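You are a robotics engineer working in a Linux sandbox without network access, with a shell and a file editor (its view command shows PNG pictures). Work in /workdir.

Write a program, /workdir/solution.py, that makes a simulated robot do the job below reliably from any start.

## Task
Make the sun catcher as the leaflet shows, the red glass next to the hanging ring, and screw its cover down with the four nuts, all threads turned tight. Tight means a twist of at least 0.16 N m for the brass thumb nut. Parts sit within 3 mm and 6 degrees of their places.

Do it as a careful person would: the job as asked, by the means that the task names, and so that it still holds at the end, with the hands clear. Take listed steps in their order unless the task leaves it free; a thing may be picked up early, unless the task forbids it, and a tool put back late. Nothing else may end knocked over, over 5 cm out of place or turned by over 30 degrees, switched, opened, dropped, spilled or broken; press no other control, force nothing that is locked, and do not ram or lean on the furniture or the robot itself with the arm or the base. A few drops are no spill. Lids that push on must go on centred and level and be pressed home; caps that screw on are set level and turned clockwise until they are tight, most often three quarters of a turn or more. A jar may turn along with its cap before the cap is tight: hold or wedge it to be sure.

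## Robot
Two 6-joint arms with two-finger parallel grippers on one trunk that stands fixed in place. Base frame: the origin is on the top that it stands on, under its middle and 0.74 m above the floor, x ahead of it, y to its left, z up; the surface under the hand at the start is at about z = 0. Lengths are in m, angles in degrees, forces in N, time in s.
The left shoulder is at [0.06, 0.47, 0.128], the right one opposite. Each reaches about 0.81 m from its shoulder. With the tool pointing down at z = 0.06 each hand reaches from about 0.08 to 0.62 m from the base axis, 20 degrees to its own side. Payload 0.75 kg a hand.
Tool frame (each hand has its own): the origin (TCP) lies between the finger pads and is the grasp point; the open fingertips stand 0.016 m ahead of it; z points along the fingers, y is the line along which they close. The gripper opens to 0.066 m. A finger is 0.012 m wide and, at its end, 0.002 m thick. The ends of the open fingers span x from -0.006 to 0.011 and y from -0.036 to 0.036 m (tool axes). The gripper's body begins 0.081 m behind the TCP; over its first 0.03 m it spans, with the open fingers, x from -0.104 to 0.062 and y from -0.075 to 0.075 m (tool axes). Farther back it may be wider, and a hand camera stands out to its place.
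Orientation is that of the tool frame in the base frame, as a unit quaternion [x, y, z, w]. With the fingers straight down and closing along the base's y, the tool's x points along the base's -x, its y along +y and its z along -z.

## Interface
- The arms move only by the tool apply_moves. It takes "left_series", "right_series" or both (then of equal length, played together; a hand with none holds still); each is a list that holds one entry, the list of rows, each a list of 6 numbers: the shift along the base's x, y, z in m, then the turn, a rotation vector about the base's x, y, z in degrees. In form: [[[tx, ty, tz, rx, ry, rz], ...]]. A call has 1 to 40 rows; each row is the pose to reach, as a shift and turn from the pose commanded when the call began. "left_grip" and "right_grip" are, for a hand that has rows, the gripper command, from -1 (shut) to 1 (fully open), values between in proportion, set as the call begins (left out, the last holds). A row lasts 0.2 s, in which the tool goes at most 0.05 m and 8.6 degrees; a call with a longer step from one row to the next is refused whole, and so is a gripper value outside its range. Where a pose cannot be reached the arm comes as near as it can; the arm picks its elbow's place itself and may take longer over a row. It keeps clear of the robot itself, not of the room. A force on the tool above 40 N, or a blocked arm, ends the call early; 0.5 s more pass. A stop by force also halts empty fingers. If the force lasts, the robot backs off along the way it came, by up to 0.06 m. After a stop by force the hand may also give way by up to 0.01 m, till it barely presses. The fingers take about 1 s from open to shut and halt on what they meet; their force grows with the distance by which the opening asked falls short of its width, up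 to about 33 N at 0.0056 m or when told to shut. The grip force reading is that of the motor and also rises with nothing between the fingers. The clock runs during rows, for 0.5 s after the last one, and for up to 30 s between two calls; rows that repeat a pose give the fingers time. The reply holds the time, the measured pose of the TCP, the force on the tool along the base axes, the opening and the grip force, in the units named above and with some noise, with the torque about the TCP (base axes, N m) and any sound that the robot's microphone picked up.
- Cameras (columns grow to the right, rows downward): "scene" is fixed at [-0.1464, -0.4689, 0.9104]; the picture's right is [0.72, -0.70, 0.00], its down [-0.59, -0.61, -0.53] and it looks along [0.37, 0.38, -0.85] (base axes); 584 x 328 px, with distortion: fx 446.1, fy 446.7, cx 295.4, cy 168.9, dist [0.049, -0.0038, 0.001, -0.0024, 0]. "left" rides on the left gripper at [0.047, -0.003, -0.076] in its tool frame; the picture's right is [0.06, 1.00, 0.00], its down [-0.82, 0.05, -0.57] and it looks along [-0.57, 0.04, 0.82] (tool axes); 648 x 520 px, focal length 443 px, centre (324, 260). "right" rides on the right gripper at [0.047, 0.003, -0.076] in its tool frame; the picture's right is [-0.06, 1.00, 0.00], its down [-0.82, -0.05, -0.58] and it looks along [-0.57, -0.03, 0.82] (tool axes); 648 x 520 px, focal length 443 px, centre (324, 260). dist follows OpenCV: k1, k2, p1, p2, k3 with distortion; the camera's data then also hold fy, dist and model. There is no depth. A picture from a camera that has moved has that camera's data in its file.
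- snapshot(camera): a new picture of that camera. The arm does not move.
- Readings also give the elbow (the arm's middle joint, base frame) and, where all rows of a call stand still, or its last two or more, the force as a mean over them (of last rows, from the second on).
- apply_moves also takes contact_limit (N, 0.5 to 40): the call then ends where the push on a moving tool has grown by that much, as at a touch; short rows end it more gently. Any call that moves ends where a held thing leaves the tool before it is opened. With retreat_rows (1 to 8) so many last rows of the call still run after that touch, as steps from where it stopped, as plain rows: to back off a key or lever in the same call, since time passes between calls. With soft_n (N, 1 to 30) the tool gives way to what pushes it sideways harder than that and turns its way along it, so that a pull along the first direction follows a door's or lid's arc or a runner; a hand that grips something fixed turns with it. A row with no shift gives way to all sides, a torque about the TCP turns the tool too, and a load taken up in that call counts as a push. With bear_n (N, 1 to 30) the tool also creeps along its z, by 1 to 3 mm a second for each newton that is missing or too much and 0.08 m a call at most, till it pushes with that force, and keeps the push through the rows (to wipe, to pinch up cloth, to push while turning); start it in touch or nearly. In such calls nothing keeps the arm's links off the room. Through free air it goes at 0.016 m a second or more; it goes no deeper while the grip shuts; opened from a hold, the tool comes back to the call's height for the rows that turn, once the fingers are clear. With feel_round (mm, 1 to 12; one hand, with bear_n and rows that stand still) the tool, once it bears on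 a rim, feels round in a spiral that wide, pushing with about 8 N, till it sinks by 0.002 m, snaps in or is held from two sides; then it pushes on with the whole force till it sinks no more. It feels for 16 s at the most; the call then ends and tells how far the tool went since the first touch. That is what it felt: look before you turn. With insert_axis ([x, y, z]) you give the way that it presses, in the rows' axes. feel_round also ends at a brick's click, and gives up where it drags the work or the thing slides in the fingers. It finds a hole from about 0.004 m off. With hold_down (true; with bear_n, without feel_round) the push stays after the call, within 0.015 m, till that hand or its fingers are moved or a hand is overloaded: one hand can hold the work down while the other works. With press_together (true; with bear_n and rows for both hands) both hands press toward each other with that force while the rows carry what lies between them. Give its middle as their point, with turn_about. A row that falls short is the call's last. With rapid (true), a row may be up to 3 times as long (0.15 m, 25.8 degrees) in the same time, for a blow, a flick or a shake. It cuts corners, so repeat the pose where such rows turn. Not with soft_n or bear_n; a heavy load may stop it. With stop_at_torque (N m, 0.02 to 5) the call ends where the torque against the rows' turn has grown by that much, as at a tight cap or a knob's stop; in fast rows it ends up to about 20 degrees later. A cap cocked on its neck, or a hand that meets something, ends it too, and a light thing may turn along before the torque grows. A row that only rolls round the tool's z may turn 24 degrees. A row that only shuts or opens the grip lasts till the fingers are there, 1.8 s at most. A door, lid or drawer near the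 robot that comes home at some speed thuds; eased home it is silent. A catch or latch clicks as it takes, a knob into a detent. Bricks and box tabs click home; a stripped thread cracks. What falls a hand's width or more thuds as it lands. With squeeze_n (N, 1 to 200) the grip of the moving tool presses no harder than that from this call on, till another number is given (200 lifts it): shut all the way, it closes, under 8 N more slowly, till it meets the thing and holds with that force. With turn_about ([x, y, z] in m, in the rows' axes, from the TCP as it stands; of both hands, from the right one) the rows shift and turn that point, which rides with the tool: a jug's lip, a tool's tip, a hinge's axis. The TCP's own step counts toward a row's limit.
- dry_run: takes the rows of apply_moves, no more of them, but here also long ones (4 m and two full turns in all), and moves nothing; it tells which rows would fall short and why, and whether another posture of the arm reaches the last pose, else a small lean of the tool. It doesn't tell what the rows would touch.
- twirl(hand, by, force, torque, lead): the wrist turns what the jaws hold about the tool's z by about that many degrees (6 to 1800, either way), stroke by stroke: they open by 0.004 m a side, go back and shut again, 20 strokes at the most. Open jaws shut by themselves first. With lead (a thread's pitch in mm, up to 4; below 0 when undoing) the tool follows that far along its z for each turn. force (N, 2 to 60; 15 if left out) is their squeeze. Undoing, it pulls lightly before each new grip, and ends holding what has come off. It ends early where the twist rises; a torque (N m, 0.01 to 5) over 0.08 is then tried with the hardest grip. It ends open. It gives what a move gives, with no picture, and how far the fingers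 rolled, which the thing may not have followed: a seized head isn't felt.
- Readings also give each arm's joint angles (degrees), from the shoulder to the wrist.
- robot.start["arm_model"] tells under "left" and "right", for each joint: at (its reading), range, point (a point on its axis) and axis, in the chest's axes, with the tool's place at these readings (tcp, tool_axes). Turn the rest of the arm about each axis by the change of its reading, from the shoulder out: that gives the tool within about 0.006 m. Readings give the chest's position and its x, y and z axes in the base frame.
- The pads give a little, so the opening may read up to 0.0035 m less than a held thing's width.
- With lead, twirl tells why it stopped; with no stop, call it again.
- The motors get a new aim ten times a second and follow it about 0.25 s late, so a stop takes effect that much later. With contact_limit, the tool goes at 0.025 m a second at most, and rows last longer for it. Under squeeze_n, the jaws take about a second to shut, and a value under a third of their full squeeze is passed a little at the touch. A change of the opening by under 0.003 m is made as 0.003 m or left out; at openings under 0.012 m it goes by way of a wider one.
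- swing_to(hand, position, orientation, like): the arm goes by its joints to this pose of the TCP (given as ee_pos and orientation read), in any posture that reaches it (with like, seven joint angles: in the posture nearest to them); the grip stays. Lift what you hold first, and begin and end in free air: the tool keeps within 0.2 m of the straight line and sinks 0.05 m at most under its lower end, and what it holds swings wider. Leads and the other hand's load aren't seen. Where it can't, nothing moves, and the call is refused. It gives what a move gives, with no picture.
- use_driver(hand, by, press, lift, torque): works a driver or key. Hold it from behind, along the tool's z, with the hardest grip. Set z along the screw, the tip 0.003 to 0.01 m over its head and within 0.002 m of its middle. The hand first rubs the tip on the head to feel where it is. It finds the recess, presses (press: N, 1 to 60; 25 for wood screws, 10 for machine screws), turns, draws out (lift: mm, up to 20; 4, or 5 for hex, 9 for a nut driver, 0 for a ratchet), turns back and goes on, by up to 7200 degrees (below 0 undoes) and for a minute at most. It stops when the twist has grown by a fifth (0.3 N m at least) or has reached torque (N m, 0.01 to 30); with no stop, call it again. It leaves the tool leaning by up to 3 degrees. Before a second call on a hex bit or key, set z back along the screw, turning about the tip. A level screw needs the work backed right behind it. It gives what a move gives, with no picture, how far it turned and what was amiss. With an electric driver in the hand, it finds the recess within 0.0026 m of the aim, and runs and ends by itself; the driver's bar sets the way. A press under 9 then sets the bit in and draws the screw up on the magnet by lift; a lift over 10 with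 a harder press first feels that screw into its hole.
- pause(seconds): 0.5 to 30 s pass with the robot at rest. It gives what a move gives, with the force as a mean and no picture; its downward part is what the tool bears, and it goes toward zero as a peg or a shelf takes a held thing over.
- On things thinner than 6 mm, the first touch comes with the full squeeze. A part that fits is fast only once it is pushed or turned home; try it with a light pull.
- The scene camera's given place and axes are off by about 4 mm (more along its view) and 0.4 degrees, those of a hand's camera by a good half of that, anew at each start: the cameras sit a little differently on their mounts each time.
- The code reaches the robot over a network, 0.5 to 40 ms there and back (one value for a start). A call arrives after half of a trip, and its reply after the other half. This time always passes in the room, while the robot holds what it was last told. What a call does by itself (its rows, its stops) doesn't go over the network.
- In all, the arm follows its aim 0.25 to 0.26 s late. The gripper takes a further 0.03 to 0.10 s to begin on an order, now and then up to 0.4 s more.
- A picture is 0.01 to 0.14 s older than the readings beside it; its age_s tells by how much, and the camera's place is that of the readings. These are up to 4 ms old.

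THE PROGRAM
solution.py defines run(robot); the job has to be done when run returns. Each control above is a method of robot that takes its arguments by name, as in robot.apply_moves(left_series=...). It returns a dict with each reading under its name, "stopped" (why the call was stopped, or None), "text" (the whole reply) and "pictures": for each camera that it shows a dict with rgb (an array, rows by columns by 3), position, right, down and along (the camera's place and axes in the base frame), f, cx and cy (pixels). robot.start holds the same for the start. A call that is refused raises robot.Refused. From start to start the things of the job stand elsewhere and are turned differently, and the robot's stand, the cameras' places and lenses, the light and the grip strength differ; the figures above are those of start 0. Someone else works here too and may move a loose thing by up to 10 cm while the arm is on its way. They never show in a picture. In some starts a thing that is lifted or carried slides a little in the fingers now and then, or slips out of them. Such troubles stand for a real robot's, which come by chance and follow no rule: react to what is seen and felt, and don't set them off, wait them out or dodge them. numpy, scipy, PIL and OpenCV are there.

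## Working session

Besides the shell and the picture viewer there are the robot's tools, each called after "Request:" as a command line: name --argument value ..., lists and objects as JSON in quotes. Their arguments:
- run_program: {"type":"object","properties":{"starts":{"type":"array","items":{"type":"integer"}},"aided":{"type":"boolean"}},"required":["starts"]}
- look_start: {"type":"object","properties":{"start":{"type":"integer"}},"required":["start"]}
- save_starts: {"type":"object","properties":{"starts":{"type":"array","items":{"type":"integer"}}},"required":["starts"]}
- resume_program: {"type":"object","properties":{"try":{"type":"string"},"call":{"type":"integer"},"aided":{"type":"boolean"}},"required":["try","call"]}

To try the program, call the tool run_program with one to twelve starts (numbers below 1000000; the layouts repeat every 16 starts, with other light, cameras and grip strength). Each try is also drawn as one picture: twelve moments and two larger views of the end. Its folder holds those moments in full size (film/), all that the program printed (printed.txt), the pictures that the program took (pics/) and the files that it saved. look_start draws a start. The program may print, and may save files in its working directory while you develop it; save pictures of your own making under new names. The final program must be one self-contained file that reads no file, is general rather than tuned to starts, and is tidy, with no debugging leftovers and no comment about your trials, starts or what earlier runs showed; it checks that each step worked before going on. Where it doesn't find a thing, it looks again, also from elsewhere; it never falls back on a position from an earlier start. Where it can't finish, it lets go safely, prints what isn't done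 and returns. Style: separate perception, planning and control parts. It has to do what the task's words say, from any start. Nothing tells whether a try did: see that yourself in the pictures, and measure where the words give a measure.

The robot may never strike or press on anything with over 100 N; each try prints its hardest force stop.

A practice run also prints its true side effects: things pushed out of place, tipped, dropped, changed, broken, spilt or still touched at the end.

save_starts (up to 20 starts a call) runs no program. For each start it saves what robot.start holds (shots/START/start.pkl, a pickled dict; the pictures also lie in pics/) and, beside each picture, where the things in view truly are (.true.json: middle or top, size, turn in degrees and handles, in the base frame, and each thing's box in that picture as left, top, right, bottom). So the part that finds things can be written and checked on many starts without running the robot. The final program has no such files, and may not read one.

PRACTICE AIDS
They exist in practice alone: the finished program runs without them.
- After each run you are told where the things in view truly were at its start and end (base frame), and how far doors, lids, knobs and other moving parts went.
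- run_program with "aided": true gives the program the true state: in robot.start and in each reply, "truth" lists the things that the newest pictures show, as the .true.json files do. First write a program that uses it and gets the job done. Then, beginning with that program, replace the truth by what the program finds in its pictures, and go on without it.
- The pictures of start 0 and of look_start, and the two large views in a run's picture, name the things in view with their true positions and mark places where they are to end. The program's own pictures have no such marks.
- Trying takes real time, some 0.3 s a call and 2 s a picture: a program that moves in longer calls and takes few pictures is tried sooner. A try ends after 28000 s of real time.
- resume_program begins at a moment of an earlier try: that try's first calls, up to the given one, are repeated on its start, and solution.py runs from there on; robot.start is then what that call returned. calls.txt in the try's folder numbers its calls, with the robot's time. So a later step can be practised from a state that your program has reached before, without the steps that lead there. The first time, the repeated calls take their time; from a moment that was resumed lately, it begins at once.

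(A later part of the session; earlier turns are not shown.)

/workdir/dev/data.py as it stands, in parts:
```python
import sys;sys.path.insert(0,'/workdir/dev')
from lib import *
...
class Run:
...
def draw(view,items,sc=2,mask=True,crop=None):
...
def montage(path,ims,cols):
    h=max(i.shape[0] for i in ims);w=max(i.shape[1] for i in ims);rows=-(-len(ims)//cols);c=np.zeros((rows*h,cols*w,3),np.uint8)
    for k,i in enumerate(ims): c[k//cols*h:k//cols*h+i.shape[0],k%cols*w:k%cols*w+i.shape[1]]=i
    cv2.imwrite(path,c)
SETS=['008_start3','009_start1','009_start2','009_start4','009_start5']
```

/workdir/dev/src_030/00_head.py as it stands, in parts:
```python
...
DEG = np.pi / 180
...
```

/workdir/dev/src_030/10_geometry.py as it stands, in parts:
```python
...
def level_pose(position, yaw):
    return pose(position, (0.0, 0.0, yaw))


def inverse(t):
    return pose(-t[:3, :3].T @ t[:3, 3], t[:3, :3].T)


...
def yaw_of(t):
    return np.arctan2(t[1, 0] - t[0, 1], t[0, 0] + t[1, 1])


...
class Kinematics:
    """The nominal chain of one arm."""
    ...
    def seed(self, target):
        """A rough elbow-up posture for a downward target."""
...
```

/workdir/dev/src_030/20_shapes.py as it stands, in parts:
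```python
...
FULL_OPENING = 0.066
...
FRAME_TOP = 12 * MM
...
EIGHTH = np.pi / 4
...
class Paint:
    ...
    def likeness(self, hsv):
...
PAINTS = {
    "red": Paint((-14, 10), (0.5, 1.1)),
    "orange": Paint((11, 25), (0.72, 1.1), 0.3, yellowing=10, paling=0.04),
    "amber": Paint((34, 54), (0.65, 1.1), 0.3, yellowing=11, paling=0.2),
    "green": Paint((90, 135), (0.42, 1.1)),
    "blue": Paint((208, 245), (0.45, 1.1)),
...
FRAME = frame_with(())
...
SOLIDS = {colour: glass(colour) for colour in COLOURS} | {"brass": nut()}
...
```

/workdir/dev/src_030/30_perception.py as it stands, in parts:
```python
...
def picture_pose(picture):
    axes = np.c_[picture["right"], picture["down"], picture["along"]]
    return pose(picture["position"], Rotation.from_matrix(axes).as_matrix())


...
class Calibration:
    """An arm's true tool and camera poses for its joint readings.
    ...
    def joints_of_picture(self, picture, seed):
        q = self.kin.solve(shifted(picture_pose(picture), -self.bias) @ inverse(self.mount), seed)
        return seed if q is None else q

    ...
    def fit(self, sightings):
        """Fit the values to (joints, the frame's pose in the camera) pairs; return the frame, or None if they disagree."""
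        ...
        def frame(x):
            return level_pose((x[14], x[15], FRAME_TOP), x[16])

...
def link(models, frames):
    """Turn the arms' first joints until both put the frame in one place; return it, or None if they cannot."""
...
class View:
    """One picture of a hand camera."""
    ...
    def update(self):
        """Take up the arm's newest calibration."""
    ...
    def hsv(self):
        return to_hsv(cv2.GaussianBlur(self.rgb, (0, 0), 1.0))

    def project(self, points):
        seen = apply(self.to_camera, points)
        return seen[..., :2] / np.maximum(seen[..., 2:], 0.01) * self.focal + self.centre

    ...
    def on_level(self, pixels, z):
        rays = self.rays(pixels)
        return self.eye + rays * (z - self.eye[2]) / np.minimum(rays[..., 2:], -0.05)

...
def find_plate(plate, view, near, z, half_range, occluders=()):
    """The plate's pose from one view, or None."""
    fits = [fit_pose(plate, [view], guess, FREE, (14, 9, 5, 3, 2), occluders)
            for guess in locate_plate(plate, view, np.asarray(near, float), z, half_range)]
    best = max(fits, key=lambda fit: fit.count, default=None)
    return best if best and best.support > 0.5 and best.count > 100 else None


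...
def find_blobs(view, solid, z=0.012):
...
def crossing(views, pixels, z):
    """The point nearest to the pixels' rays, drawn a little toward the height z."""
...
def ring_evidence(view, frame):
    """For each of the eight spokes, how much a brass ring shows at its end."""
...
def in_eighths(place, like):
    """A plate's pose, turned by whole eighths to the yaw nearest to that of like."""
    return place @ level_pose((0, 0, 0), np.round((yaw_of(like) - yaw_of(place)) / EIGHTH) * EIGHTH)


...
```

```bash
cd /workdir && cat > dev/raw.py <<'EOF'
import sys;sys.path.insert(0,'/workdir/dev')
from data import *
import json,glob,os
class RawModel:
    fitted=False
    def __init__(s,camera,side):
        s.cam=camera
    def tool(s,q): return s.t
    def lens(s): return s.l
def rawview(path,mounts,opening=0.066):
    j=json.load(open(path.replace('.png','.json')))
    side='left' if 'left' in os.path.basename(path) else 'right'
    p=dict(j);p['rgb']=cv2.imread(path)[...,::-1]
    m=RawModel(None,side);m.l=mounts[side];m.t=picture_pose(p)@inverse(m.l);m.fitted=True
    v=View(p,m,None,opening);v.file=os.path.basename(path);return v
_r=Run('009_start1');MOUNTS={s:_r.cal[s].mount for s in('left','right')}
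EOF
cat runs/030_start208/pics/847_left.json; python - <<'EOF'
import sys;sys.path.insert(0,'/workdir/dev')
from raw import *
v=rawview('runs/030_start208/pics/841_left.png',MOUNTS)
p=v.on_level(np.array([430.,20]),0.015);print(p)
v=rawview('runs/030_start208/pics/847_left.png',MOUNTS)
print(v.on_level(np.array([525.,185]),0.015))
fs=sorted(glob.glob('runs/030_start208/pics/*.png'),key=lambda f:int(os.path.basename(f).split('_')[0]))
ims=[]
for f in fs:
    if int(os.path.basename(f).split('_')[0])<841: continue
    v=rawview(f,MOUNTS);px=v.project(p)
    if 10<px[0]<638 and 10<px[1]<510 and not v.fingers[int(px[1]),int(px[0])]:
        a=draw(v,[],1.5,False,(px,70))
        m=(PAINTS['brass'].likeness(v.hsv)*255).astype(np.uint8)
        m=cv2.resize(cv2.getRectSubPix(m,(140,140),tuple(map(float,px))),(210,210))
        ims.append(np.hstack([a,cv2.cvtColor(m,cv2.COLOR_GRAY2BGR)]))
print(len(ims));montage('/tmp/m208b.png',ims[:20],4)
EOF
```

```text
{"position": [0.2153, 0.2032, 0.1653], "right": [-0.2509, 0.9676, -0.0292], "down": [0.7859, 0.2212, 0.5774], "along": [0.5651, 0.1218, -0.8159], "f": 443.1, "cx": 324.0, "cy": 260.0, "age_s": 0.09}[0.27 0.28 0.02]
[0.27 0.29 0.02]
55
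```

View /tmp/m208b.png

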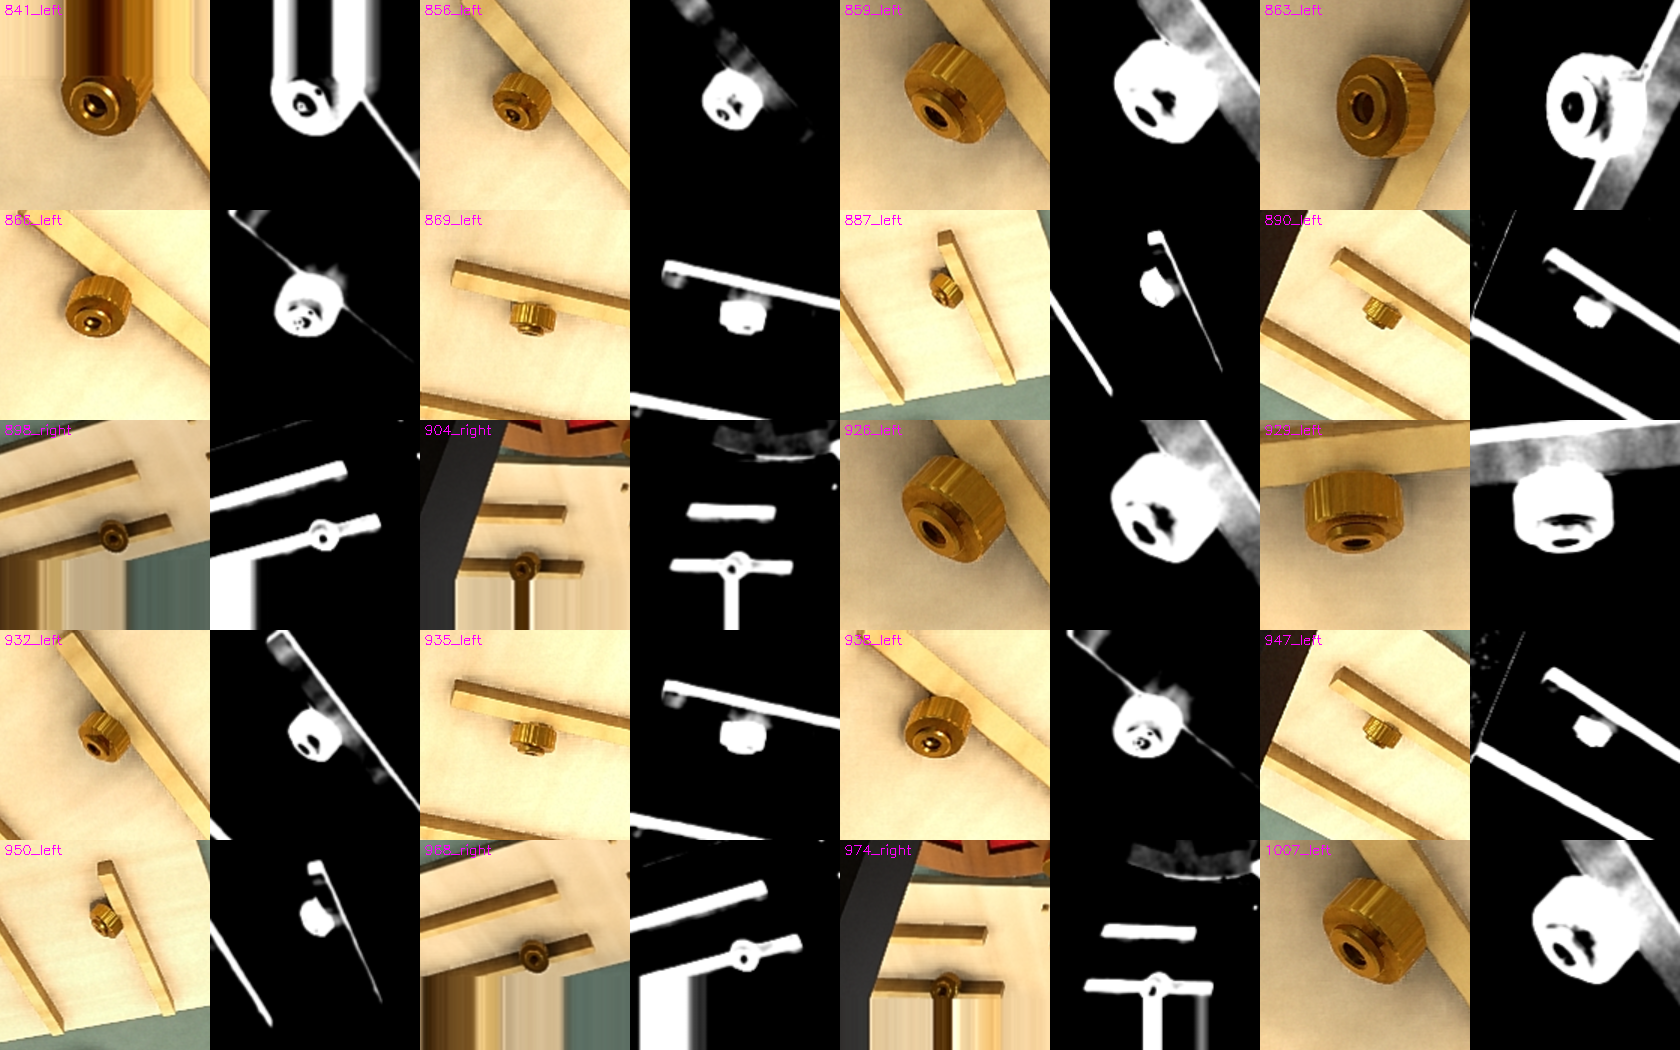

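```bash
cd /workdir && ls -la dev/*.py | awk '{print $5,$9}' | tr '\n' ' '; echo; cat dev/build.py; cat dev/x_trace.py; ls runs | tr '\n' ' '
```

```text
586 dev/an1.py 674 dev/an2.py 1075 dev/an3.py 935 dev/an4.py 604 dev/an5.py 1022 dev/an6.py 1380 dev/base0.py 1407 dev/bev0.py 362 dev/build.py 1007 dev/cal0.py 1278 dev/cal1.py 879 dev/cal2.py 396 dev/cal3.py 902 dev/calls.py 1206 dev/col0.py 1021 dev/col1.py 741 dev/col2.py 979 dev/col3.py 1650 dev/collar.py 1425 dev/creep.py 2482 dev/data.py 1418 dev/dry0.py 1022 dev/dry1.py 1241 dev/dry2.py 894 dev/dry3.py 302 dev/ed.py 890 dev/fake.py 2103 dev/fing0.py 2403 dev/fing1.py 1390 dev/fing2.py 6026 dev/geo0.py 639 dev/grid.py 2078 dev/harness.py 752 dev/ih0.py 1275 dev/ih1.py 1043 dev/jumps.py 1297 dev/kin0.py 108365 dev/lib.py 1104 dev/meas0.py 1432 dev/meas1.py 1213 dev/mont.py 1575 dev/moved.py 955 dev/moves.py 1608 dev/nuts.py 1339 dev/plot.py 858 dev/probe1.py 1852 dev/probe2.py 1129 dev/probe3.py 1590 dev/probe4.py 3090 dev/proto.py 667 dev/raw.py 1414 dev/reach0.py 1277 dev/reg1.py 1168 dev/reg2.py 556 dev/rim0.py 1082 dev/rim1.py 1054 dev/rim2.py 653 dev/ring1.py 651 dev/ring2.py 1269 dev/series.py 1276 dev/sl0.py 1800 dev/sol0.py 105394 dev/sol_021.py 108365 dev/sol_030.py 1877 dev/stud_err.py 557 dev/sun0.py 890 dev/sun1.py 969 dev/sun2.py 719 dev/sw0.py 1028 dev/t1.py 324 dev/tab0.py 1751 dev/tab1.py 861 dev/tab2.py 1899 dev/tight.py 1624 dev/visits.py 1129 dev/x_cock.py 1958 dev/x_data.py 3849 dev/x_drop.py 2727 dev/x_ins.py 1114 dev/x_probe.py 2609 dev/x_res.py 6622 dev/x_trace.py 1164 dev/yaws.py 
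import sys,glob
s='\n\n'.join(open(f).read().rstrip('\n')+'\n' for f in sorted(glob.glob('/workdir/src/*.py')))
open('/workdir/dev/lib.py','w').write(s)
if len(sys.argv)>1:
    s+=open('/workdir/dev/harness.py').read()
    for f in sys.argv[1:]:
        if f!='-': s+='\n'+open(f).read()
compile(s,'solution.py','exec')
open('/workdir/solution.py','w').write(s)
# ---- tracing of the job
U=np.array([1e3]*3+[1/DEG]*3)
_T=open('trace.txt','w');_depth=[0]
def _calls(): return [e for e in LOG if e['kind']=='call']
def tr(*a):
    c=next((e for e in reversed(LOG) if e['kind']=='call' and 'clock' in e['reply']),None)
    print('%4d %6.1f %s'%((c['n'],c['reply']['clock'],'  '*_depth[0]) if c else (0,0,'')),*a,file=_T,flush=True)
def fmt(x):
    if isinstance(x,Arm): return x.side[0].upper()
    if isinstance(x,Slot): return '%s%d'%(x.kind,x.number)
    if isinstance(x,View): return '#'+getattr(x,'file','?').split('_')[0]
    if isinstance(x,Fit): return 'fit(%s s%.2f v%.2f n%d)'%(fmt(x.place),x.support,x.in_sight,x.count)
    if isinstance(x,np.ndarray):
        if x.shape==(4,4): return '[%.0f %.0f %.0f y%.0f t%.0f]'%(*(x[:3,3]*1e3),yaw_of(x)/DEG,tilt_of(x)/DEG)
        if x.shape==(3,): return '(%.0f %.0f %.0f)'%tuple(x*1e3)
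        if x.shape==(6,): return '<%.1f %.1f %.1f|%.1f %.1f %.1f>'%tuple(x*U)
        return ''
    if isinstance(x,tuple) or isinstance(x,list) and x and isinstance(x[0],View): return ' '.join(fmt(y) for y in x)
    if isinstance(x,float): return '%.3f'%x
    if isinstance(x,(str,bool,np.bool_,int)) or x is None: return str(x)
    return ''
def wrap_in(owner,name,nest=False,post=None,args=slice(None)):
    get=(lambda:owner[name]) if isinstance(owner,dict) else (lambda:getattr(owner,name))
    try: f=get()
    except (KeyError,AttributeError): return
    def g(*a,**k):
        head=name+' '+' '.join(s for s in map(fmt,a[args]) if s)
        if nest: tr(head);_depth[0]+=1
        t=_tm.process_time()
        try: r=f(*a,**k)
        except Trouble as e:
            _depth[0]-=nest;tr('!!',name,e);raise
        _depth[0]-=nest;t=_tm.process_time()-t
        x=post(r,*a,**k) if post else fmt(r)
        if not nest or x not in('None',''): tr(('=' if nest else head+' ->'),x,'cpu%.1f'%t if t>1.5 and not nest else '')
        return r
    g.__name__=name
    if isinstance(owner,dict): owner[name]=g
    else: setattr(owner,name,g)
for n in('get_ready','find_frame','calibrate','seek','examine','take','set_down','bring','confirm','seat_glass','recover','lay_cover','examine_cover','watch_frame','enter','start_nut','run_down','make_snug','tighten','check_glass','inspect'): wrap_in(Job,n,True)
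wrap_in(Job,'offset',args=slice(1,2))
wrap_in(globals(),'attitude_of_nut',args=slice(0,0))
wrap_in(Planner,'resting_attitude',args=slice(0,0))
_st=shows_tight
def shows_tight(t):
    r=_st(t)
    if r or len(t)%13==0: tr('twists',' '.join('%.2f'%x for x in t),r,_truth())
    return r
[wrap_in(globals(),n,args=slice(0,1),post=lambda r,*a:'%.2f'%r) for n in('hole_evidence','rail_evidence')]
wrap_in(Bench,'sits')
wrap_in(Job,'grip_nut',args=slice(0,0),post=lambda r,j,a,s,*_:'h %.1f exp %.1f frame %s'%(r*1e3,j.gaps[s]*1e3,fmt(j.bench.frame)))
def _truth():
    T=next((e['truth'] for e in reversed(LOG) if e['kind']=='view'),None) or []
    return ' '.join('%s %s y%.0f t%s'%(t['name'][-3:],(np.array(t['centre'])*1e3).round().astype(int),t['yaw'],t['tilt']) for t in T if 'nut' in t['name'] and t['centre'][2]>.025 or 'cover' in t['name'])
_roll0=Arm.roll
wrap_in(Arm,'roll',args=slice(0,0),post=lambda r,a,by,*_,**k:'%.0f %s q6 %.0f tw %.2f gf %.0f %s %s'%(by/DEG,r,a.wrist/DEG,a.twist,a.reply[a.side+'_grip_force'],' | '.join(extra(a.reply))[-150:],_truth() if k or a.opening<.03 else ''))
_roll1=Arm.roll
Arm.roll=lambda s,by,*a,**k:(_roll0 if by==s.TWIST_STEP else _roll1)(s,by,*a,**k)
for n in('find_solid','find_plate'): wrap_in(globals(),n,args=slice(1,2))
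wrap_in(globals(),'link');wrap_in(globals(),'locate_leaflet',args=slice(0,0))
wrap_in(globals(),'refit',args=slice(1,2),post=lambda r,sh,v,g,*a,**k:'%s s%.2f v%.2f'%(fmt(np.r_[(inverse(g)@r.place)[:3,3],rotation_vector(inverse(g)@r.place)]),r.support,r.in_sight))
wrap_in(Calibration,'fit',post=lambda r,*a:fmt(r))
wrap_in(Arm,'press',post=lambda r,a,*_,**k:'%s F%s'%(' | '.join(extra(a.reply))[-260:].replace('the right tool went since the first touch','').replace('the left tool went since the first touch',''),a.force.round(0)))
wrap_in(Arm,'grip',post=lambda r,a,*_,**k:'%.1f'%(a.opening*1e3))
wrap_in(Arm,'settle',post=lambda r,a,t,*_,**k:'%s %s'%(r,(apply(inverse(t),a.tool[:3,3])*1e3).round(1)),args=slice(0,1))
def _grasp(r,pl,arm,part,lying,places,failed):
    g=r[0].tool;z=g[:3,2];T=lying@g
    return 'w %.0f pitch %.0f '%(r[0].width*1e3,np.arccos(-T[2,2])/DEG*np.sign(T[2,0]))+'lean %.0f room %.0f stretch %.0f stops %d'%(np.arccos(-z[2])/DEG,pl.room(T)*1e3,pl.stretch(arm,T[:3,3])*1e3,len(r[1]))
wrap_in(Planner,'grasp',post=_grasp,args=slice(1,2))
_track=Bench.track
def _track2(self,view,*a):
    f=self.frame;r=_track(self,view,*a);d=difference(self.frame,f)
    if not r or np.abs(d*U).max()>1.5: tr('track',fmt(view),r,fmt(d))
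    return r
Bench.track=_track2
_can=Arm.can_follow
def _can2(self,p):
    r=_can(self,p)
    if not r: tr('dry run refused',LOG[-1]['reply']['text'][:110].replace('\n',' '))
    return r
Arm.can_follow=_can2
_persist=Job.persist
def _persist2(self,step,*slot):
    _persist(self,step,*slot)
    n=_calls()[-1]['n'];r=self.robot
    plain=lambda o,skip=():{k:v for k,v in vars(o).items() if k not in skip}
    B=plain(self.bench,('table_shade','leads','done'))
    _pk.dump(dict(arms=[dict(plain(a,('robot','kin','model','slack','reply')),values=a.model.values,slack_=plain(a.slack)) for a in self.arms],bench=B,
        shade=[self.bench.table_shade[a.model] for a in self.arms],leads=[plain(l) for l in self.bench.leads],done=[(x.kind,x.number) for x in self.bench.done],gaps={k.number:v for k,v in self.gaps.items()}),open('state_%d.pkl'%n,'wb'))
    tr('DONE',*map(fmt,slot),'state',n,fmt(self.bench.frame))
Job.persist=_persist2

def restore(robot,run_dir,n):
    robot.start=_pk.load(open('/workdir/runs/%s/log.pkl'%run_dir,'rb'))[0];S=_pk.load(open('/workdir/runs/%s/state_%d.pkl'%(run_dir,n),'rb'))
    job=Job(robot);robot.n=n;job.ready=True
    for a,d,sh in zip(job.arms,S['arms'],S['shade']):
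        a.model.values=d.pop('values');a.model.fitted=True;vars(a.slack).update(d.pop('slack_'));vars(a).update(d);job.bench.table_shade[a.model]=sh
    vars(job.bench).update(S['bench']);job.bench.leads=[Lead(**l) for l in S['leads']];job.bench.done=[Slot(*x) for x in S['done']]
    job.gaps={Slot('brass',k):v for k,v in S.get('gaps',{}).items()}
    return job
_refit=refit
def refit(shape,views,guess,spread,starts,occluders=()):
    r=_refit(shape,views,guess,spread,starts,occluders);note('fit',files=[v.file for v in views],guess=guess,place=r.place,shape=[k for k,p in PARTS.items() if p.shape is shape]);return r
002_start1 003_start0 004_start0 005_start0 006_start0 007_start0 008_start3 009_start1 009_start2 009_start4 009_start5 010_start1 010_start3 011_start1 011_start3 012_start1 012_start3 013_start3 014_start3 015_start3 016_start3 017_start3 018_start3 019_start3 020_start3 021_start10 021_start11 021_start12 021_start13 021_start14 021_start15 021_start16 021_start18 021_start6 021_start7 021_start8 021_start9 022_start1 023_start0 023_start1 023_start12 023_start13 023_start14 023_start2 023_start5 023_start8 024_start1 024_start12 024_start14 024_start2 025_start10 025_start12 025_start15 025_start16 025_start17 025_start18 025_start19 025_start20 025_start21 025_start29 025_start7 025_start8 026_start30 026_start31 026_start32 026_start33 026_start34 026_start35 026_start36 026_start37 026_start38 026_start39 026_start42 026_start43 028_start32 028_start35 028_start36 028_start44 028_start45 028_start46 028_start47 028_start48 028_start49 028_start50 028_start51 028_start52 029_start49 030_start200 030_start201 030_start202 030_start203 030_start204 030_start205 030_start206 030_start207 030_start208 030_start209 030_start210 030_start211 # notes (dev only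)
```

```bash
cd /workdir && cat src/50_control.py src/00_head.py
```

```text
# ======================================================================
# Control: moving one arm
# ======================================================================


def in_rows(steps):
    return np.c_[steps[:, :3], np.degrees(steps[:, 3:])]


class Slack:
    """Where the soft joints come to rest against their command, learnt while moving.

    A joint rests at command + bias + sag * lever, less a friction against its last
    direction that grows with the lever.
    """

    SAG = np.array([0.0, 2.3, 1.7, 0.0, 0.0, 0.0]) * DEG
    FRICTION = np.array([0.3, 0.05, 0.1, 0.08, 0.08, 0.2]) * DEG
    LOADED_FRICTION = np.array([0.0, 1.2, 1.1, 0.0, 0.0, 0.0]) * DEG
    JITTER = np.array([0.14, 0.25, 0.28, 0.13, 0.23, 0.23]) * DEG

    def __init__(self):
        self.state = np.c_[np.zeros(6), self.SAG, self.FRICTION, self.LOADED_FRICTION]
        self.covariance = np.array([np.diag([0.2, 1.5, 0.1, 0.5]) ** 2 * DEG ** 2] * 6)

    @staticmethod
    def terms(levers, directions):
        return np.c_[np.ones(6), levers, -directions, -directions * np.abs(levers)]

    def expected(self, levers, directions):
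        return (self.state * self.terms(levers, directions)).sum(axis=1)

    def learn(self, levers, directions, rest):
        terms = self.terms(levers, directions)
        surprise = rest - self.expected(levers, directions)
        for j in np.flatnonzero(np.abs(directions) > 0.9):
            self.covariance[j, 0, 0] += (0.2 * self.JITTER[j]) ** 2
            spread = self.covariance[j] @ terms[j]
            gain = spread / (terms[j] @ spread + self.JITTER[j] ** 2)
            self.state[j] += gain * np.clip(surprise[j], -1.5 * DEG, 1.5 * DEG)
            self.covariance[j] -= np.outer(gain, spread)


class Arm:
    """One arm, addressed by the true pose of its tool."""

    MAX_ROWS = 40
    TWIST_STEP = 12 * DEG

    def __init__(self, robot, side):
        self.robot, self.side = robot, side
        self.kin = Kinematics(robot.start, side)
        self.model = Calibration(self.kin, robot.start["pictures"][side], side)
        self.slack = Slack()
        self.q = self.kin.home.copy()
        self.load = None
        self.frictions = []
        self.read(robot.start)
        self.lose_track()

    # ---- readings

    def read(self, reply):
        self.reply = reply
        self.opening = reply[self.side + "_grip_width"]
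        self.squeeze = reply[self.side + "_grip_force"]
        self.force = np.array(reply.get(self.side + "_mean force", reply[self.side + "_wrist_force"]))
        self.torque = np.array(reply[self.side + "_ft_torque"])
        q = np.radians(reply[self.side + "_joint angles"])[self.kin.JOINTS]
        tool = pose(reply[self.side + "_ee_pos"], Rotation.from_quat(reply[self.side + "_orientation"]).as_matrix())
        rough, jacobian = self.kin.jacobian(q)
        weights = 1 / np.array([0.1 * MM] * 3 + [0.06 * DEG] * 3)
        rows = np.vstack([jacobian * weights[:, None], np.eye(6) / (0.06 * DEG)])
        wanted = np.r_[difference(tool, rough) * weights, np.zeros(6)]
        self.q = q + np.linalg.lstsq(rows, wanted, rcond=None)[0]
        return reply

    @property
    def tool(self):
        return self.model.tool(self.q)

    @property
    def wrist(self):
        return self.kin.clockwise * self.q[5]

    @property
    def twist(self):
        """The torque against a clockwise roll, with the wrist's own friction in it."""
        return -self.torque @ self.tool[:3, 2]

    def order(self, control, **arguments):
        try:
            return self.read(control(**arguments))
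        except self.robot.Refused as refusal:
            raise Trouble(f"the {self.side} arm refused: {refusal}") from None

    def look(self):
        picture = self.robot.snapshot(camera=self.side)["pictures"][self.side]
        self.q = self.model.joints_of_picture(picture, self.q)
        return View(picture, self.model, self.q.copy(), self.opening)

    def hulls(self, view):
        """What this hand hides in a view of the other hand's camera."""
        if view.model is self.model:
            return []
        fingers = [finger_corners(self.opening + grow, side) for side in (-1, 1) for grow in (-4 * MM, 4 * MM)]
        return [apply(self.tool, corners) for corners in fingers + [HAND]]

    # ---- free motion

    def lose_track(self):
        """The robot has changed the commanded pose by itself: go on from a guess at it."""
        self.command = self.kin.forward(self.q - self.slack.expected(self.kin.levers(self.q), np.zeros(6)))
        self.synced = False

    def sync(self):
        """Make the commanded pose known again. Only in free air."""
        aim = self.q - self.slack.expected(self.kin.levers(self.q), np.zeros(6))
        tool = self.kin.forward(aim)
        like = np.zeros(7)
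        like[self.kin.JOINTS] = np.degrees(aim)
        self.order(self.robot.swing_to, hand=self.side, position=tool[:3, 3].tolist(), like=like.tolist(),
                   orientation=Rotation.from_matrix(tool[:3, :3]).as_quat().tolist())
        self.command, self.synced = tool, True

    def trace(self, postures, step):
        """Joint rows through the postures, at most step apart and easing out at the end."""
        rows, first = [], self.q
        for last in postures:
            probe = [self.kin.forward(self.kin.between(first, last, s)) for s in np.linspace(0, 1, 5)]
            steps = np.array([difference(b, a) for a, b in itertools.pairwise(probe)])
            length = 4 * max(np.linalg.norm(steps[:, :3], axis=1).max(),
                             np.linalg.norm(steps[:, 3:], axis=1).max() * step / (6.5 * DEG), 1e-6)
            count = int(np.ceil(length / step))
            shares = list(np.arange(1, count + 1) / count)
            if last is postures[-1]:
                shares[-1:-1] = [1 - rest / length for rest in (12 * MM, 5 * MM, 1.5 * MM) if rest < 0.7 * length / count]
            rows += [self.kin.between(first, last, s) for s in shares]
            first = last
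        return rows

    def aims(self, rows):
        """Commands that bring the joints to these rows, and the joints' last directions."""
        commands, directions, reached = [], np.zeros(6), self.q.copy()
        for q in rows:
            travel = q - reached
            moving = np.abs(travel) > 0.06 * DEG
            directions = np.where(moving, np.sign(travel), directions)
            reached = np.where(moving, q, reached)
            commands.append(self.kin.forward(q - self.slack.expected(self.kin.levers(q), directions)))
        return commands, directions

    def send(self, commands, **options):
        """Play commanded poses; the command is unknown afterward if the call ended early."""
        spaced, last = [], self.command
        for command in commands:
            step = difference(command, last)
            count = int(max(np.linalg.norm(step[:3]) / 0.048, np.linalg.norm(step[3:]) / (8.4 * DEG))) + 1
            spaced += [nudged(last, step * (i + 1) / count) for i in range(count)]
            last = command
        while spaced:
            count = min(len(spaced), self.MAX_ROWS)
            while np.abs(np.diff([difference(c, self.command)[3:] for c in spaced[:count]], axis=0)).max(initial=0) > 1:
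                count -= 1
            steps = np.array([difference(c, self.command) for c in spaced[:count]])
            if not self.call(in_rows(steps), **options):
                return False
            self.command, spaced = spaced[count - 1], spaced[count:]
        return True

    def can_follow(self, postures):
        """Ask the robot whether it would get through these postures."""
        rows = self.trace(postures, 0.05)
        steps = np.array([difference(c, self.command) for c in self.aims(rows[::-1][::len(rows) // 30 + 1][::-1])[0]])
        for last, step in itertools.pairwise(steps[:, 3:]):
            if np.linalg.norm(step - last) > np.pi:
                step -= 2 * np.pi * unit(step)
        try:
            reply = self.robot.dry_run(**{self.side + "_series": [in_rows(steps).tolist()]})
        except self.robot.Refused:
            return False
        return "fall short" not in reply["text"]

    def call(self, rows, opening=None, **options):
        """Play rows; False if the call ended early."""
        options[self.side + "_series"] = [np.asarray(rows, float).tolist()]
        if opening is not None:
            options[self.side + "_grip"] = float(np.clip(2 * opening / FULL_OPENING - 1, -1, 1))
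        self.order(self.robot.apply_moves, **options)
        if self.reply["stopped"] or "out of reach" in self.reply["text"]:
            self.lose_track()
            return False
        return True

    def follow(self, postures, step=0.03, free=True, **options):
        """Move through joint postures. free says that nothing is touched on the way."""
        if free and not self.synced:
            self.sync()
        rows = self.trace(postures, step)
        commands, directions = self.aims(rows)
        if not self.send(commands, **options):
            raise Trouble(f"the {self.side} arm was stopped: {self.reply['stopped'] or 'out of reach'}")
        if free:
            commanded = self.kin.solve(self.command, self.q)
            self.slack.learn(self.kin.levers(self.q), directions, self.q - commanded)

    def move(self, *targets, **options):
        """Move the tool through true poses."""
        postures, q = [], self.q
        for target in targets:
            q = self.model.posture(target, q, 0.05)
            if q is None:
                raise Trouble(f"the {self.side} arm cannot reach {np.round(target[:3, 3], 3)}")
            postures.append(q)
        self.follow(postures, **options)

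    def settle(self, target, tolerance, tries=4, **options):
        """Move to target until each tool axis is within its tolerance."""
        for _ in range(tries):
            self.move(target, **options)
            if np.all(np.abs(apply(inverse(target), self.tool[:3, 3])) < tolerance):
                return True
        return False

    # ---- in touch with things

    def grip(self, opening, **options):
        self.call(np.zeros((2, 6)), opening=opening, **options)

    @property
    def holds(self):
        return self.load is not None and self.opening > 5 * MM

    def press(self, rows=3, **options):
        """Bear down where the tool is."""
        self.call(np.zeros((rows, 6)), **options)
        self.lose_track()

    def sink(self, depth):
        """Straight down from where the tool is, slowly."""
        if depth > 1 * MM:
            self.move(shifted(self.tool, -depth * UP), step=0.004, free=False)

    def roll(self, by, pace, sink=0.0, **options):
        """Turn the wrist alone, clockwise from above if by is above 0; True if a torque ends that early."""
        whole = np.r_[-sink * UP, self.command[:3, 2] * by]
        if self.call(in_rows(np.linspace(0, 1, int(abs(by) / pace) + 2)[1:, None] * whole), **options):
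            self.command = nudged(self.command, whole)
        return "torque" in (self.reply["stopped"] or "")

    def wind(self, wrist):
        """Bring the wrist to this angle. Only in free air."""
        if not self.synced:
            self.sync()
        if abs(wrist - self.wrist) > 5 * DEG:
            self.roll(wrist - self.wrist, 20 * DEG)

    def feel_friction(self):
        """Roll on a little in free air, to learn the wrist's own friction."""
        for _ in range(2):
            self.roll(self.TWIST_STEP, self.TWIST_STEP / 2.9)
            self.frictions.append(self.twist)

    def twists(self, last):
        """The twist beyond the wrist's own friction after each short roll, up to this wrist angle or till the grip is lost."""
        width = self.opening
        while self.wrist + self.TWIST_STEP < last:
            self.roll(self.TWIST_STEP, self.TWIST_STEP / 2.9)
            if self.opening < width - 1.5 * MM:
                return
            yield self.twist - np.mean(self.frictions)

    def rise(self, height):
        """Straight up, slowly at first."""
        marks = [mark for mark in (4 * MM, 12 * MM, 24 * MM, 40 * MM) if mark < height - 2 * MM]
        self.call([[0, 0, z, 0, 0, 0] for z in marks + [height]])
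        self.lose_track()

    def let_go(self, spare=8 * MM, height=55 * MM):
        self.load = None
        self.grip(self.opening + spare)
        self.rise(height)
"""Assemble the sun catcher: glass into the frame, cover over the studs, four nuts tight.

The file has five parts: geometry, the shapes of the parts, perception, planning and
control. The job at the end strings them together in the leaflet's order.
"""

import contextlib
import itertools
from dataclasses import dataclass
from functools import cached_property

import cv2
import numpy as np
from scipy.optimize import least_squares
from scipy.spatial.transform import Rotation

MM = 0.001
DEG = np.pi / 180


class Trouble(Exception):
    """A step did not work out."""


class GivingUp(Exception):
    """A step did not work out however often it was tried."""


SETBACKS = (Trouble, ValueError, cv2.error)  # a fit that breaks down is trouble like any other
```

Request:
save_starts --starts '[208]'

```text
shots/208: start.pkl, pics/000_scene.true.json, pics/000_right.true.json, pics/000_left.true.json
```

```bash
cd /workdir && cat dev/harness.py dev/x_cock.py dev/fake.py dev/ed.py; ls runs/030_start208/pics/*.png | sed 's/.*\///' | sort -n | head -40 | tr '\n' ' '; head -70 runs/030_start208/calls.txt | tr '\n' ';'
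```

```text
# ---------------- dev harness
import pickle as _pk, time as _tm, os as _os, traceback as _tb
np.set_printoptions(linewidth=200, suppress=True, precision=2)
LOG = []
class Logged:
    def __init__(s, robot):
        s._r = robot; s.start = robot.start; s.Refused = robot.Refused; s.n = 0; s.npic = 0
    def __getattr__(s, name):
        def f(**kw):
            o = getattr(s._r, name)(**kw)
            s.n += 1
            c = {k: v for k, v in o.items() if k != 'pictures'}
            c['pictures'] = {k: {a: b for a, b in p.items() if a != 'rgb'} for k, p in o.get('pictures', {}).items()}
            for k in c['pictures']:
                fs = sorted((x for x in _os.listdir('pics') if x.endswith(k + '.png')), key=lambda x: int(x.split('_')[0]))
                c['pictures'][k]['file'] = fs[-1] if fs else None
                o['pictures'][k]['file'] = c['pictures'][k]['file']
            LOG.append(dict(kind='call', name=name, args=kw, reply=c, n=s.n))
            return o
        return f
def note(kind, **kw): LOG.append(dict(kind=kind, **kw))
def extra(o): return [l for l in o['text'].split('\n') if not l.startswith(('left_', 'right_', 'chest', 'clock')) and 'joints allow' not in l]
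_look = Arm.look
def _look2(self):
    v = _look(self)
    v.file = LOG[-1]['reply']['pictures'][self.side]['file']
    note('view', side=self.side, picture=LOG[-1]['reply']['pictures'][self.side], q=self.q.copy(), opening=self.opening, values=self.model.values.copy(), truth=LOG[-1]['reply'].get('truth'), tag=getattr(self, 'tag', ''))
    return v
Arm.look = _look2
_learn = Slack.learn
def _learn2(self, levers, directions, rest):
    note('slack', id=id(self), levers=levers, directions=directions, rest=rest, expected=self.expected(levers, directions)); _learn(self, levers, directions, rest)
Slack.learn = _learn2
_plain_run = globals().get('run')
def run(robot):
    r = Logged(robot)
    try:
        (globals().get('experiment') or _plain_run)(r)
    except Exception:
        _tb.print_exc()
    finally:
        _pk.dump((r.start, LOG), open('log.pkl', 'wb'))
def experiment(robot):
    now=robot.start;mode=open('/workdir/dev/mode').read().strip()
    job=restore(robot,'028_start49',692);robot.n=741
    log=_pk.load(open('/workdir/runs/028_start49/log.pkl','rb'))[1]
    for a in job.arms: a.read(now);a.lose_track()
    arm=job.arms[0];slot=Slot('brass',1)
    f=[e for e in log if e['kind']=='fit' and e['files'][0].startswith('793_')][0]
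    v=[e for e in log if e['kind']=='view' and e['picture']['file'].startswith('793_')][0]
    arm.load=Load(PARTS['brass'],inverse(arm.model.tool(v['q']))@f['place'],pose((.229,-.028,.007)))
    job.bench.forget('brass',np.array([.184,.274,0]))
    view=arm.look();job.bench.track(view,[arm.load.corners(arm.tool)])
    fit=fit_nut(view,arm.tool@arm.load.held);tr('in hand',fmt(fit),_truth())
    if mode=='old':
        arm.sink(0.0023);arm.roll(job.planner.spare_roll(arm),8*DEG,1.5*MM,stop_at_torque=SNUG);job.gaps[slot]=THREAD_LENGTH
        job.leave_nut(arm,35*MM);job.bench.done.append(slot)
    else:
        arm.load.held=inverse(arm.tool)@fit.place
    job.persist(job.put,slot);job.persist(job.run_down,slot);arm.look();tr(_truth())
import sys;sys.path.insert(0,'/workdir/dev')
from data import *
import glob
class Fake:
    class Refused(Exception): pass
    def __init__(s,start): s.start=start
    def dry_run(s,**k): return {'text':''}
def job_at(run,n=None):
    st,log=pickle.load(open(f'/workdir/runs/{run}/log.pkl','rb'))
    ns=sorted(int(f.split('_')[-1][:-4]) for f in glob.glob(f'/workdir/runs/{run}/state_*.pkl'))
    n=max(x for x in ns if n is None or x<=n);S=pickle.load(open(f'/workdir/runs/{run}/state_{n}.pkl','rb'))
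    job=Job(Fake(st));job.ready=True
    for a,d,sh in zip(job.arms,S['arms'],S['shade']):
        a.model.values=d.pop('values');a.model.fitted=True;vars(a.slack).update(d.pop('slack_'));vars(a).update(d);job.bench.table_shade[a.model]=sh
    vars(job.bench).update(S['bench']);job.bench.leads=[Lead(**l) for l in S['leads']];job.bench.done=[Slot(*x) for x in S['done']]
    return job
def sub(path,*pairs):
    path='/workdir/'+path;s=open(path).read()
    for a,b in pairs:
        assert s.count(a)==1,(path,a,s.count(a));s=s.replace(a,b)
    open(path,'w').write(s)
def between(path,a,b=None):
    s=open('/workdir/'+path).read();i=s.index(a);return s[i:s.index(b,i)] if b else s[i:]
000_left.png 000_right.png 000_scene.png 010_left.png 014_left.png 017_left.png 023_right.png 027_right.png 030_right.png 034_right.png 037_right.png 041_right.png 044_right.png 050_left.png 054_left.png 057_left.png 061_left.png 064_left.png 068_left.png 071_left.png 075_left.png 078_left.png 081_left.png 085_left.png 091_right.png 094_right.png 097_right.png 101_right.png 104_right.png 108_right.png 112_right.png 118_right.png 126_right.png 132_left.png 136_left.png 139_left.png 144_left.png 149_left.png 153_left.png 155_left.png 1 0.1 s dry_run;2 0.8 s swing_to;3 3.3 s apply_moves;4 3.4 s dry_run;5 4.1 s swing_to;6 7.8 s apply_moves;7 7.9 s dry_run;8 11.2 s apply_moves;9 11.2 s snapshot;10 11.4 s dry_run;11 13.3 s apply_moves;12 13.3 s snapshot;13 13.5 s dry_run;14 16.6 s apply_moves;15 16.7 s snapshot;16 16.8 s dry_run;17 21.0 s apply_moves;18 21.0 s dry_run;19 24.2 s apply_moves;20 24.2 s snapshot;21 24.3 s dry_run;22 26.5 s apply_moves;23 26.5 s snapshot;24 26.6 s dry_run;25 30.2 s apply_moves;26 30.2 s snapshot;27 30.4 s dry_run;28 33.7 s apply_moves;29 33.7 s snapshot;30 33.9 s dry_run;31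 35.6 s apply_moves;32 35.6 s snapshot;33 35.8 s dry_run;34 39.1 s apply_moves;35 39.1 s snapshot;36 39.3 s dry_run;37 42.5 s apply_moves;38 42.5 s snapshot;39 43.3 s dry_run;40 47.5 s apply_moves;41 47.5 s dry_run;42 50.8 s apply_moves;43 50.8 s snapshot;44 51.0 s dry_run;45 53.1 s apply_moves;46 53.1 s snapshot;47 53.3 s dry_run;48 56.8 s apply_moves;49 56.8 s snapshot;50 57.0 s dry_run;51 60.4 s apply_moves;52 60.4 s snapshot;53 60.5 s dry_run;54 62.3 s apply_moves;55 62.3 s snapshot;56 62.4 s dry_run;57 65.8 s apply_moves;58 65.8 s snapshot;59 66.0 s dry_run;60 69.1 s apply_moves;61 69.1 s snapshot;62 69.9 s dry_run;63 74.0 s apply_moves;64 74.0 s snapshot;65 74.1 s dry_run;66 76.5 s apply_moves;67 76.5 s snapshot;68 76.5 s dry_run;69 78.8 s apply_moves;70 78.9 s snapshot;
```

```bash
cd /workdir
cat > dev/clean.py <<'EOF'
"""Views of a clean (untraced) run, calibrated offline."""
import sys;sys.path.insert(0,'/workdir/dev')
from data import *
import json,glob,os
class Clean:
    def __init__(s,name,near=None):
        s.name=name;n=name.split('start')[1]
        s.st=pickle.load(open(f'/workdir/shots/{n}/start.pkl','rb'))
        s.cal={a:Calibration(Kinematics(s.st,a),s.st['pictures'][a],a) for a in('right','left')}
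        fs=[os.path.basename(f) for f in glob.glob(f'/workdir/runs/{name}/pics/*.png')]
        s.files={int(f.split('_')[0]):f for f in fs if not f.startswith('000')};s.ns=sorted(s.files)
        p=f'/tmp/cal_{name}.pkl'
        if os.path.exists(p):
            vals,s.frame=pickle.load(open(p,'rb'))
            for a in s.cal: s.cal[a].values=vals[a];s.cal[a].fitted=True
            return
        frames=[];like=None
        first=[s.view(n) for n in s.ns[:19]]
        near=np.array([0.3,0,0]) if near is None else near
        for v in first[:3]:
            f=find_plate(FRAME,v,near,FRAME_TOP,0.2)
            if f and f.support>.7: like=f.place;break
        for a in s.cal:
            S=[]
            for v in first:
                if v.model is s.cal[a]:
                    f=find_plate(FRAME,v,like[:3,3],FRAME_TOP,0.06)
                    if f and f.support>.75: S.append((v.q,v.to_camera@in_eighths(f.place,like)))
            frames.append(s.cal[a].fit(S));print(a,len(S))
        s.frame=link(list(s.cal.values()),frames)
        for v in first: v.update()
        s.frame=s.frame@level_pose((0,0,0),sum(ring_evidence(v,s.frame) for v in first).argmax()*EIGHTH)
        pickle.dump(({a:s.cal[a].values for a in s.cal},s.frame),open(p,'wb'))
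    def view(s,n,opening=FULL_OPENING):
        f=s.files[n];path=f'/workdir/runs/{s.name}/pics/{f}';p=json.load(open(path[:-3]+'json'));p['rgb']=cv2.imread(path)[...,::-1]
        m=s.cal['left' if 'left' in f else 'right']
        q=m.joints_of_picture(p,m.kin.seed(picture_pose(p)@inverse(m.mount)))
        v=View(p,m,q,opening);v.file=f;return v
EOF
python - <<'EOF'
import sys;sys.path.insert(0,'/workdir/dev')
from clean import *
C=Clean('030_start208');print(C.frame[:3,3]*1e3,yaw_of(C.frame)/DEG)
vs=[C.view(n) for n in(859,863,866)]
p=crossing(vs,[np.array([0,0])]*3,0.015) if 0 else None
v=C.view(856);print([(b.position*1e3,b.size,b.doubt) for b in find_blobs(v,SOLIDS['brass']) if b.doubt<1.2])
for n in(859,863,866,926,929,932):
    v=C.view(n);print(n,[((b.position*1e3).round(),round(b.size,2),round(b.doubt,2)) for b in find_blobs(v,SOLIDS['brass']) if b.size>.3])
EOF
```

```text
right 7
left 10
[202.04   5.35  12.  ] 89.22757854598119
[(array([ 581.43, -119.98,   12.  ]), np.float64(0.6656993793477738), np.float64(1.0608539109563253)), (array([269.15, 294.63,  12.  ]), np.float64(1.2700219573684313), np.float64(0.19024402541809146))]
859 [(array([310., 215.,  12.]), np.float64(3.38), np.float64(2.25)), (array([265., 300.,  12.]), np.float64(5.06), np.float64(2.37))]
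863 [(array([367., 423.,  12.]), np.float64(0.38), np.float64(2.0)), (array([418., 470.,  12.]), np.float64(13.2), np.float64(3.52)), (array([275., 300.,  12.]), np.float64(6.79), np.float64(2.82)), (array([275., 216.,  12.]), np.float64(1.55), np.float64(1.43))]
866 [(array([708., -89.,  12.]), np.float64(0.43), np.float64(2.12)), (array([ 587., -110.,   12.]), np.float64(0.64), np.float64(0.79)), (array([559., -52.,  12.]), np.float64(0.34), np.float64(1.36)), (array([549.,  33.,  12.]), np.float64(0.3), np.float64(1.43)), (array([256., -74.,  12.]), np.float64(0.92), np.float64(0.24)), (array([289., -10.,  12.]), np.float64(0.38), np.float64(1.66)), (array([196.,   9.,  12.]), np.float64(2.32), np.float64(0.91)), (array([204., 127.,  12.]), np.float64(0.8), np.float64(0.28)), (array([254., 218.,  12.]), np.float64(1.44), np.float64(1.41)), (array([269., 295.,  12.]), np.float64(1.27), np.float64(0.19))]
926 [(array([313., 215.,  12.]), np.float64(3.16), np.float64(2.46)), (array([264., 300.,  12.]), np.float64(4.55), np.float64(2.27))]
929 [(array([116.,  42.,  12.]), np.float64(0.67), np.float64(1.21)), (array([279., 215.,  12.]), np.float64(4.05), np.float64(2.4)), (array([295., 301.,  12.]), np.float64(8.13), np.float64(3.06))]
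932 [(array([755., 253.,  12.]), np.float64(12.6), np.float64(3.36)), (array([284., 217.,  12.]), np.float64(3.32), np.float64(2.31)), (array([258., 300.,  12.]), np.float64(3.51), np.float64(1.8)), (array([318., 459.,  12.]), np.float64(22.02), np.float64(3.75))]
```

```bash
cd /workdir && python - <<'EOF'
import sys;sys.path.insert(0,'/workdir/dev')
from clean import *
C=Clean('030_start208');p=np.array([.269,.294,.017]);ims=[]
for n in(859,863,929,932,898,869):
    v=C.view(n);px=v.project(p);a=draw(v,[],1.5,False,(px,80))
    row=[a]
    for img in (np.clip((v.hsv[...,1]-.5)*2,0,1),v.hsv[...,2],np.clip((v.hsv[...,0]-25)/25,0,1)):
        m=cv2.resize(cv2.getRectSubPix((img*255).astype(np.uint8),(160,160),tuple(map(float,px))),(240,240))
        row.append(cv2.applyColorMap(m,cv2.COLORMAP_JET))
    ims.append(np.hstack(row))
montage('/tmp/m.png',ims,2)
EOF
```

```text
(no output)
```

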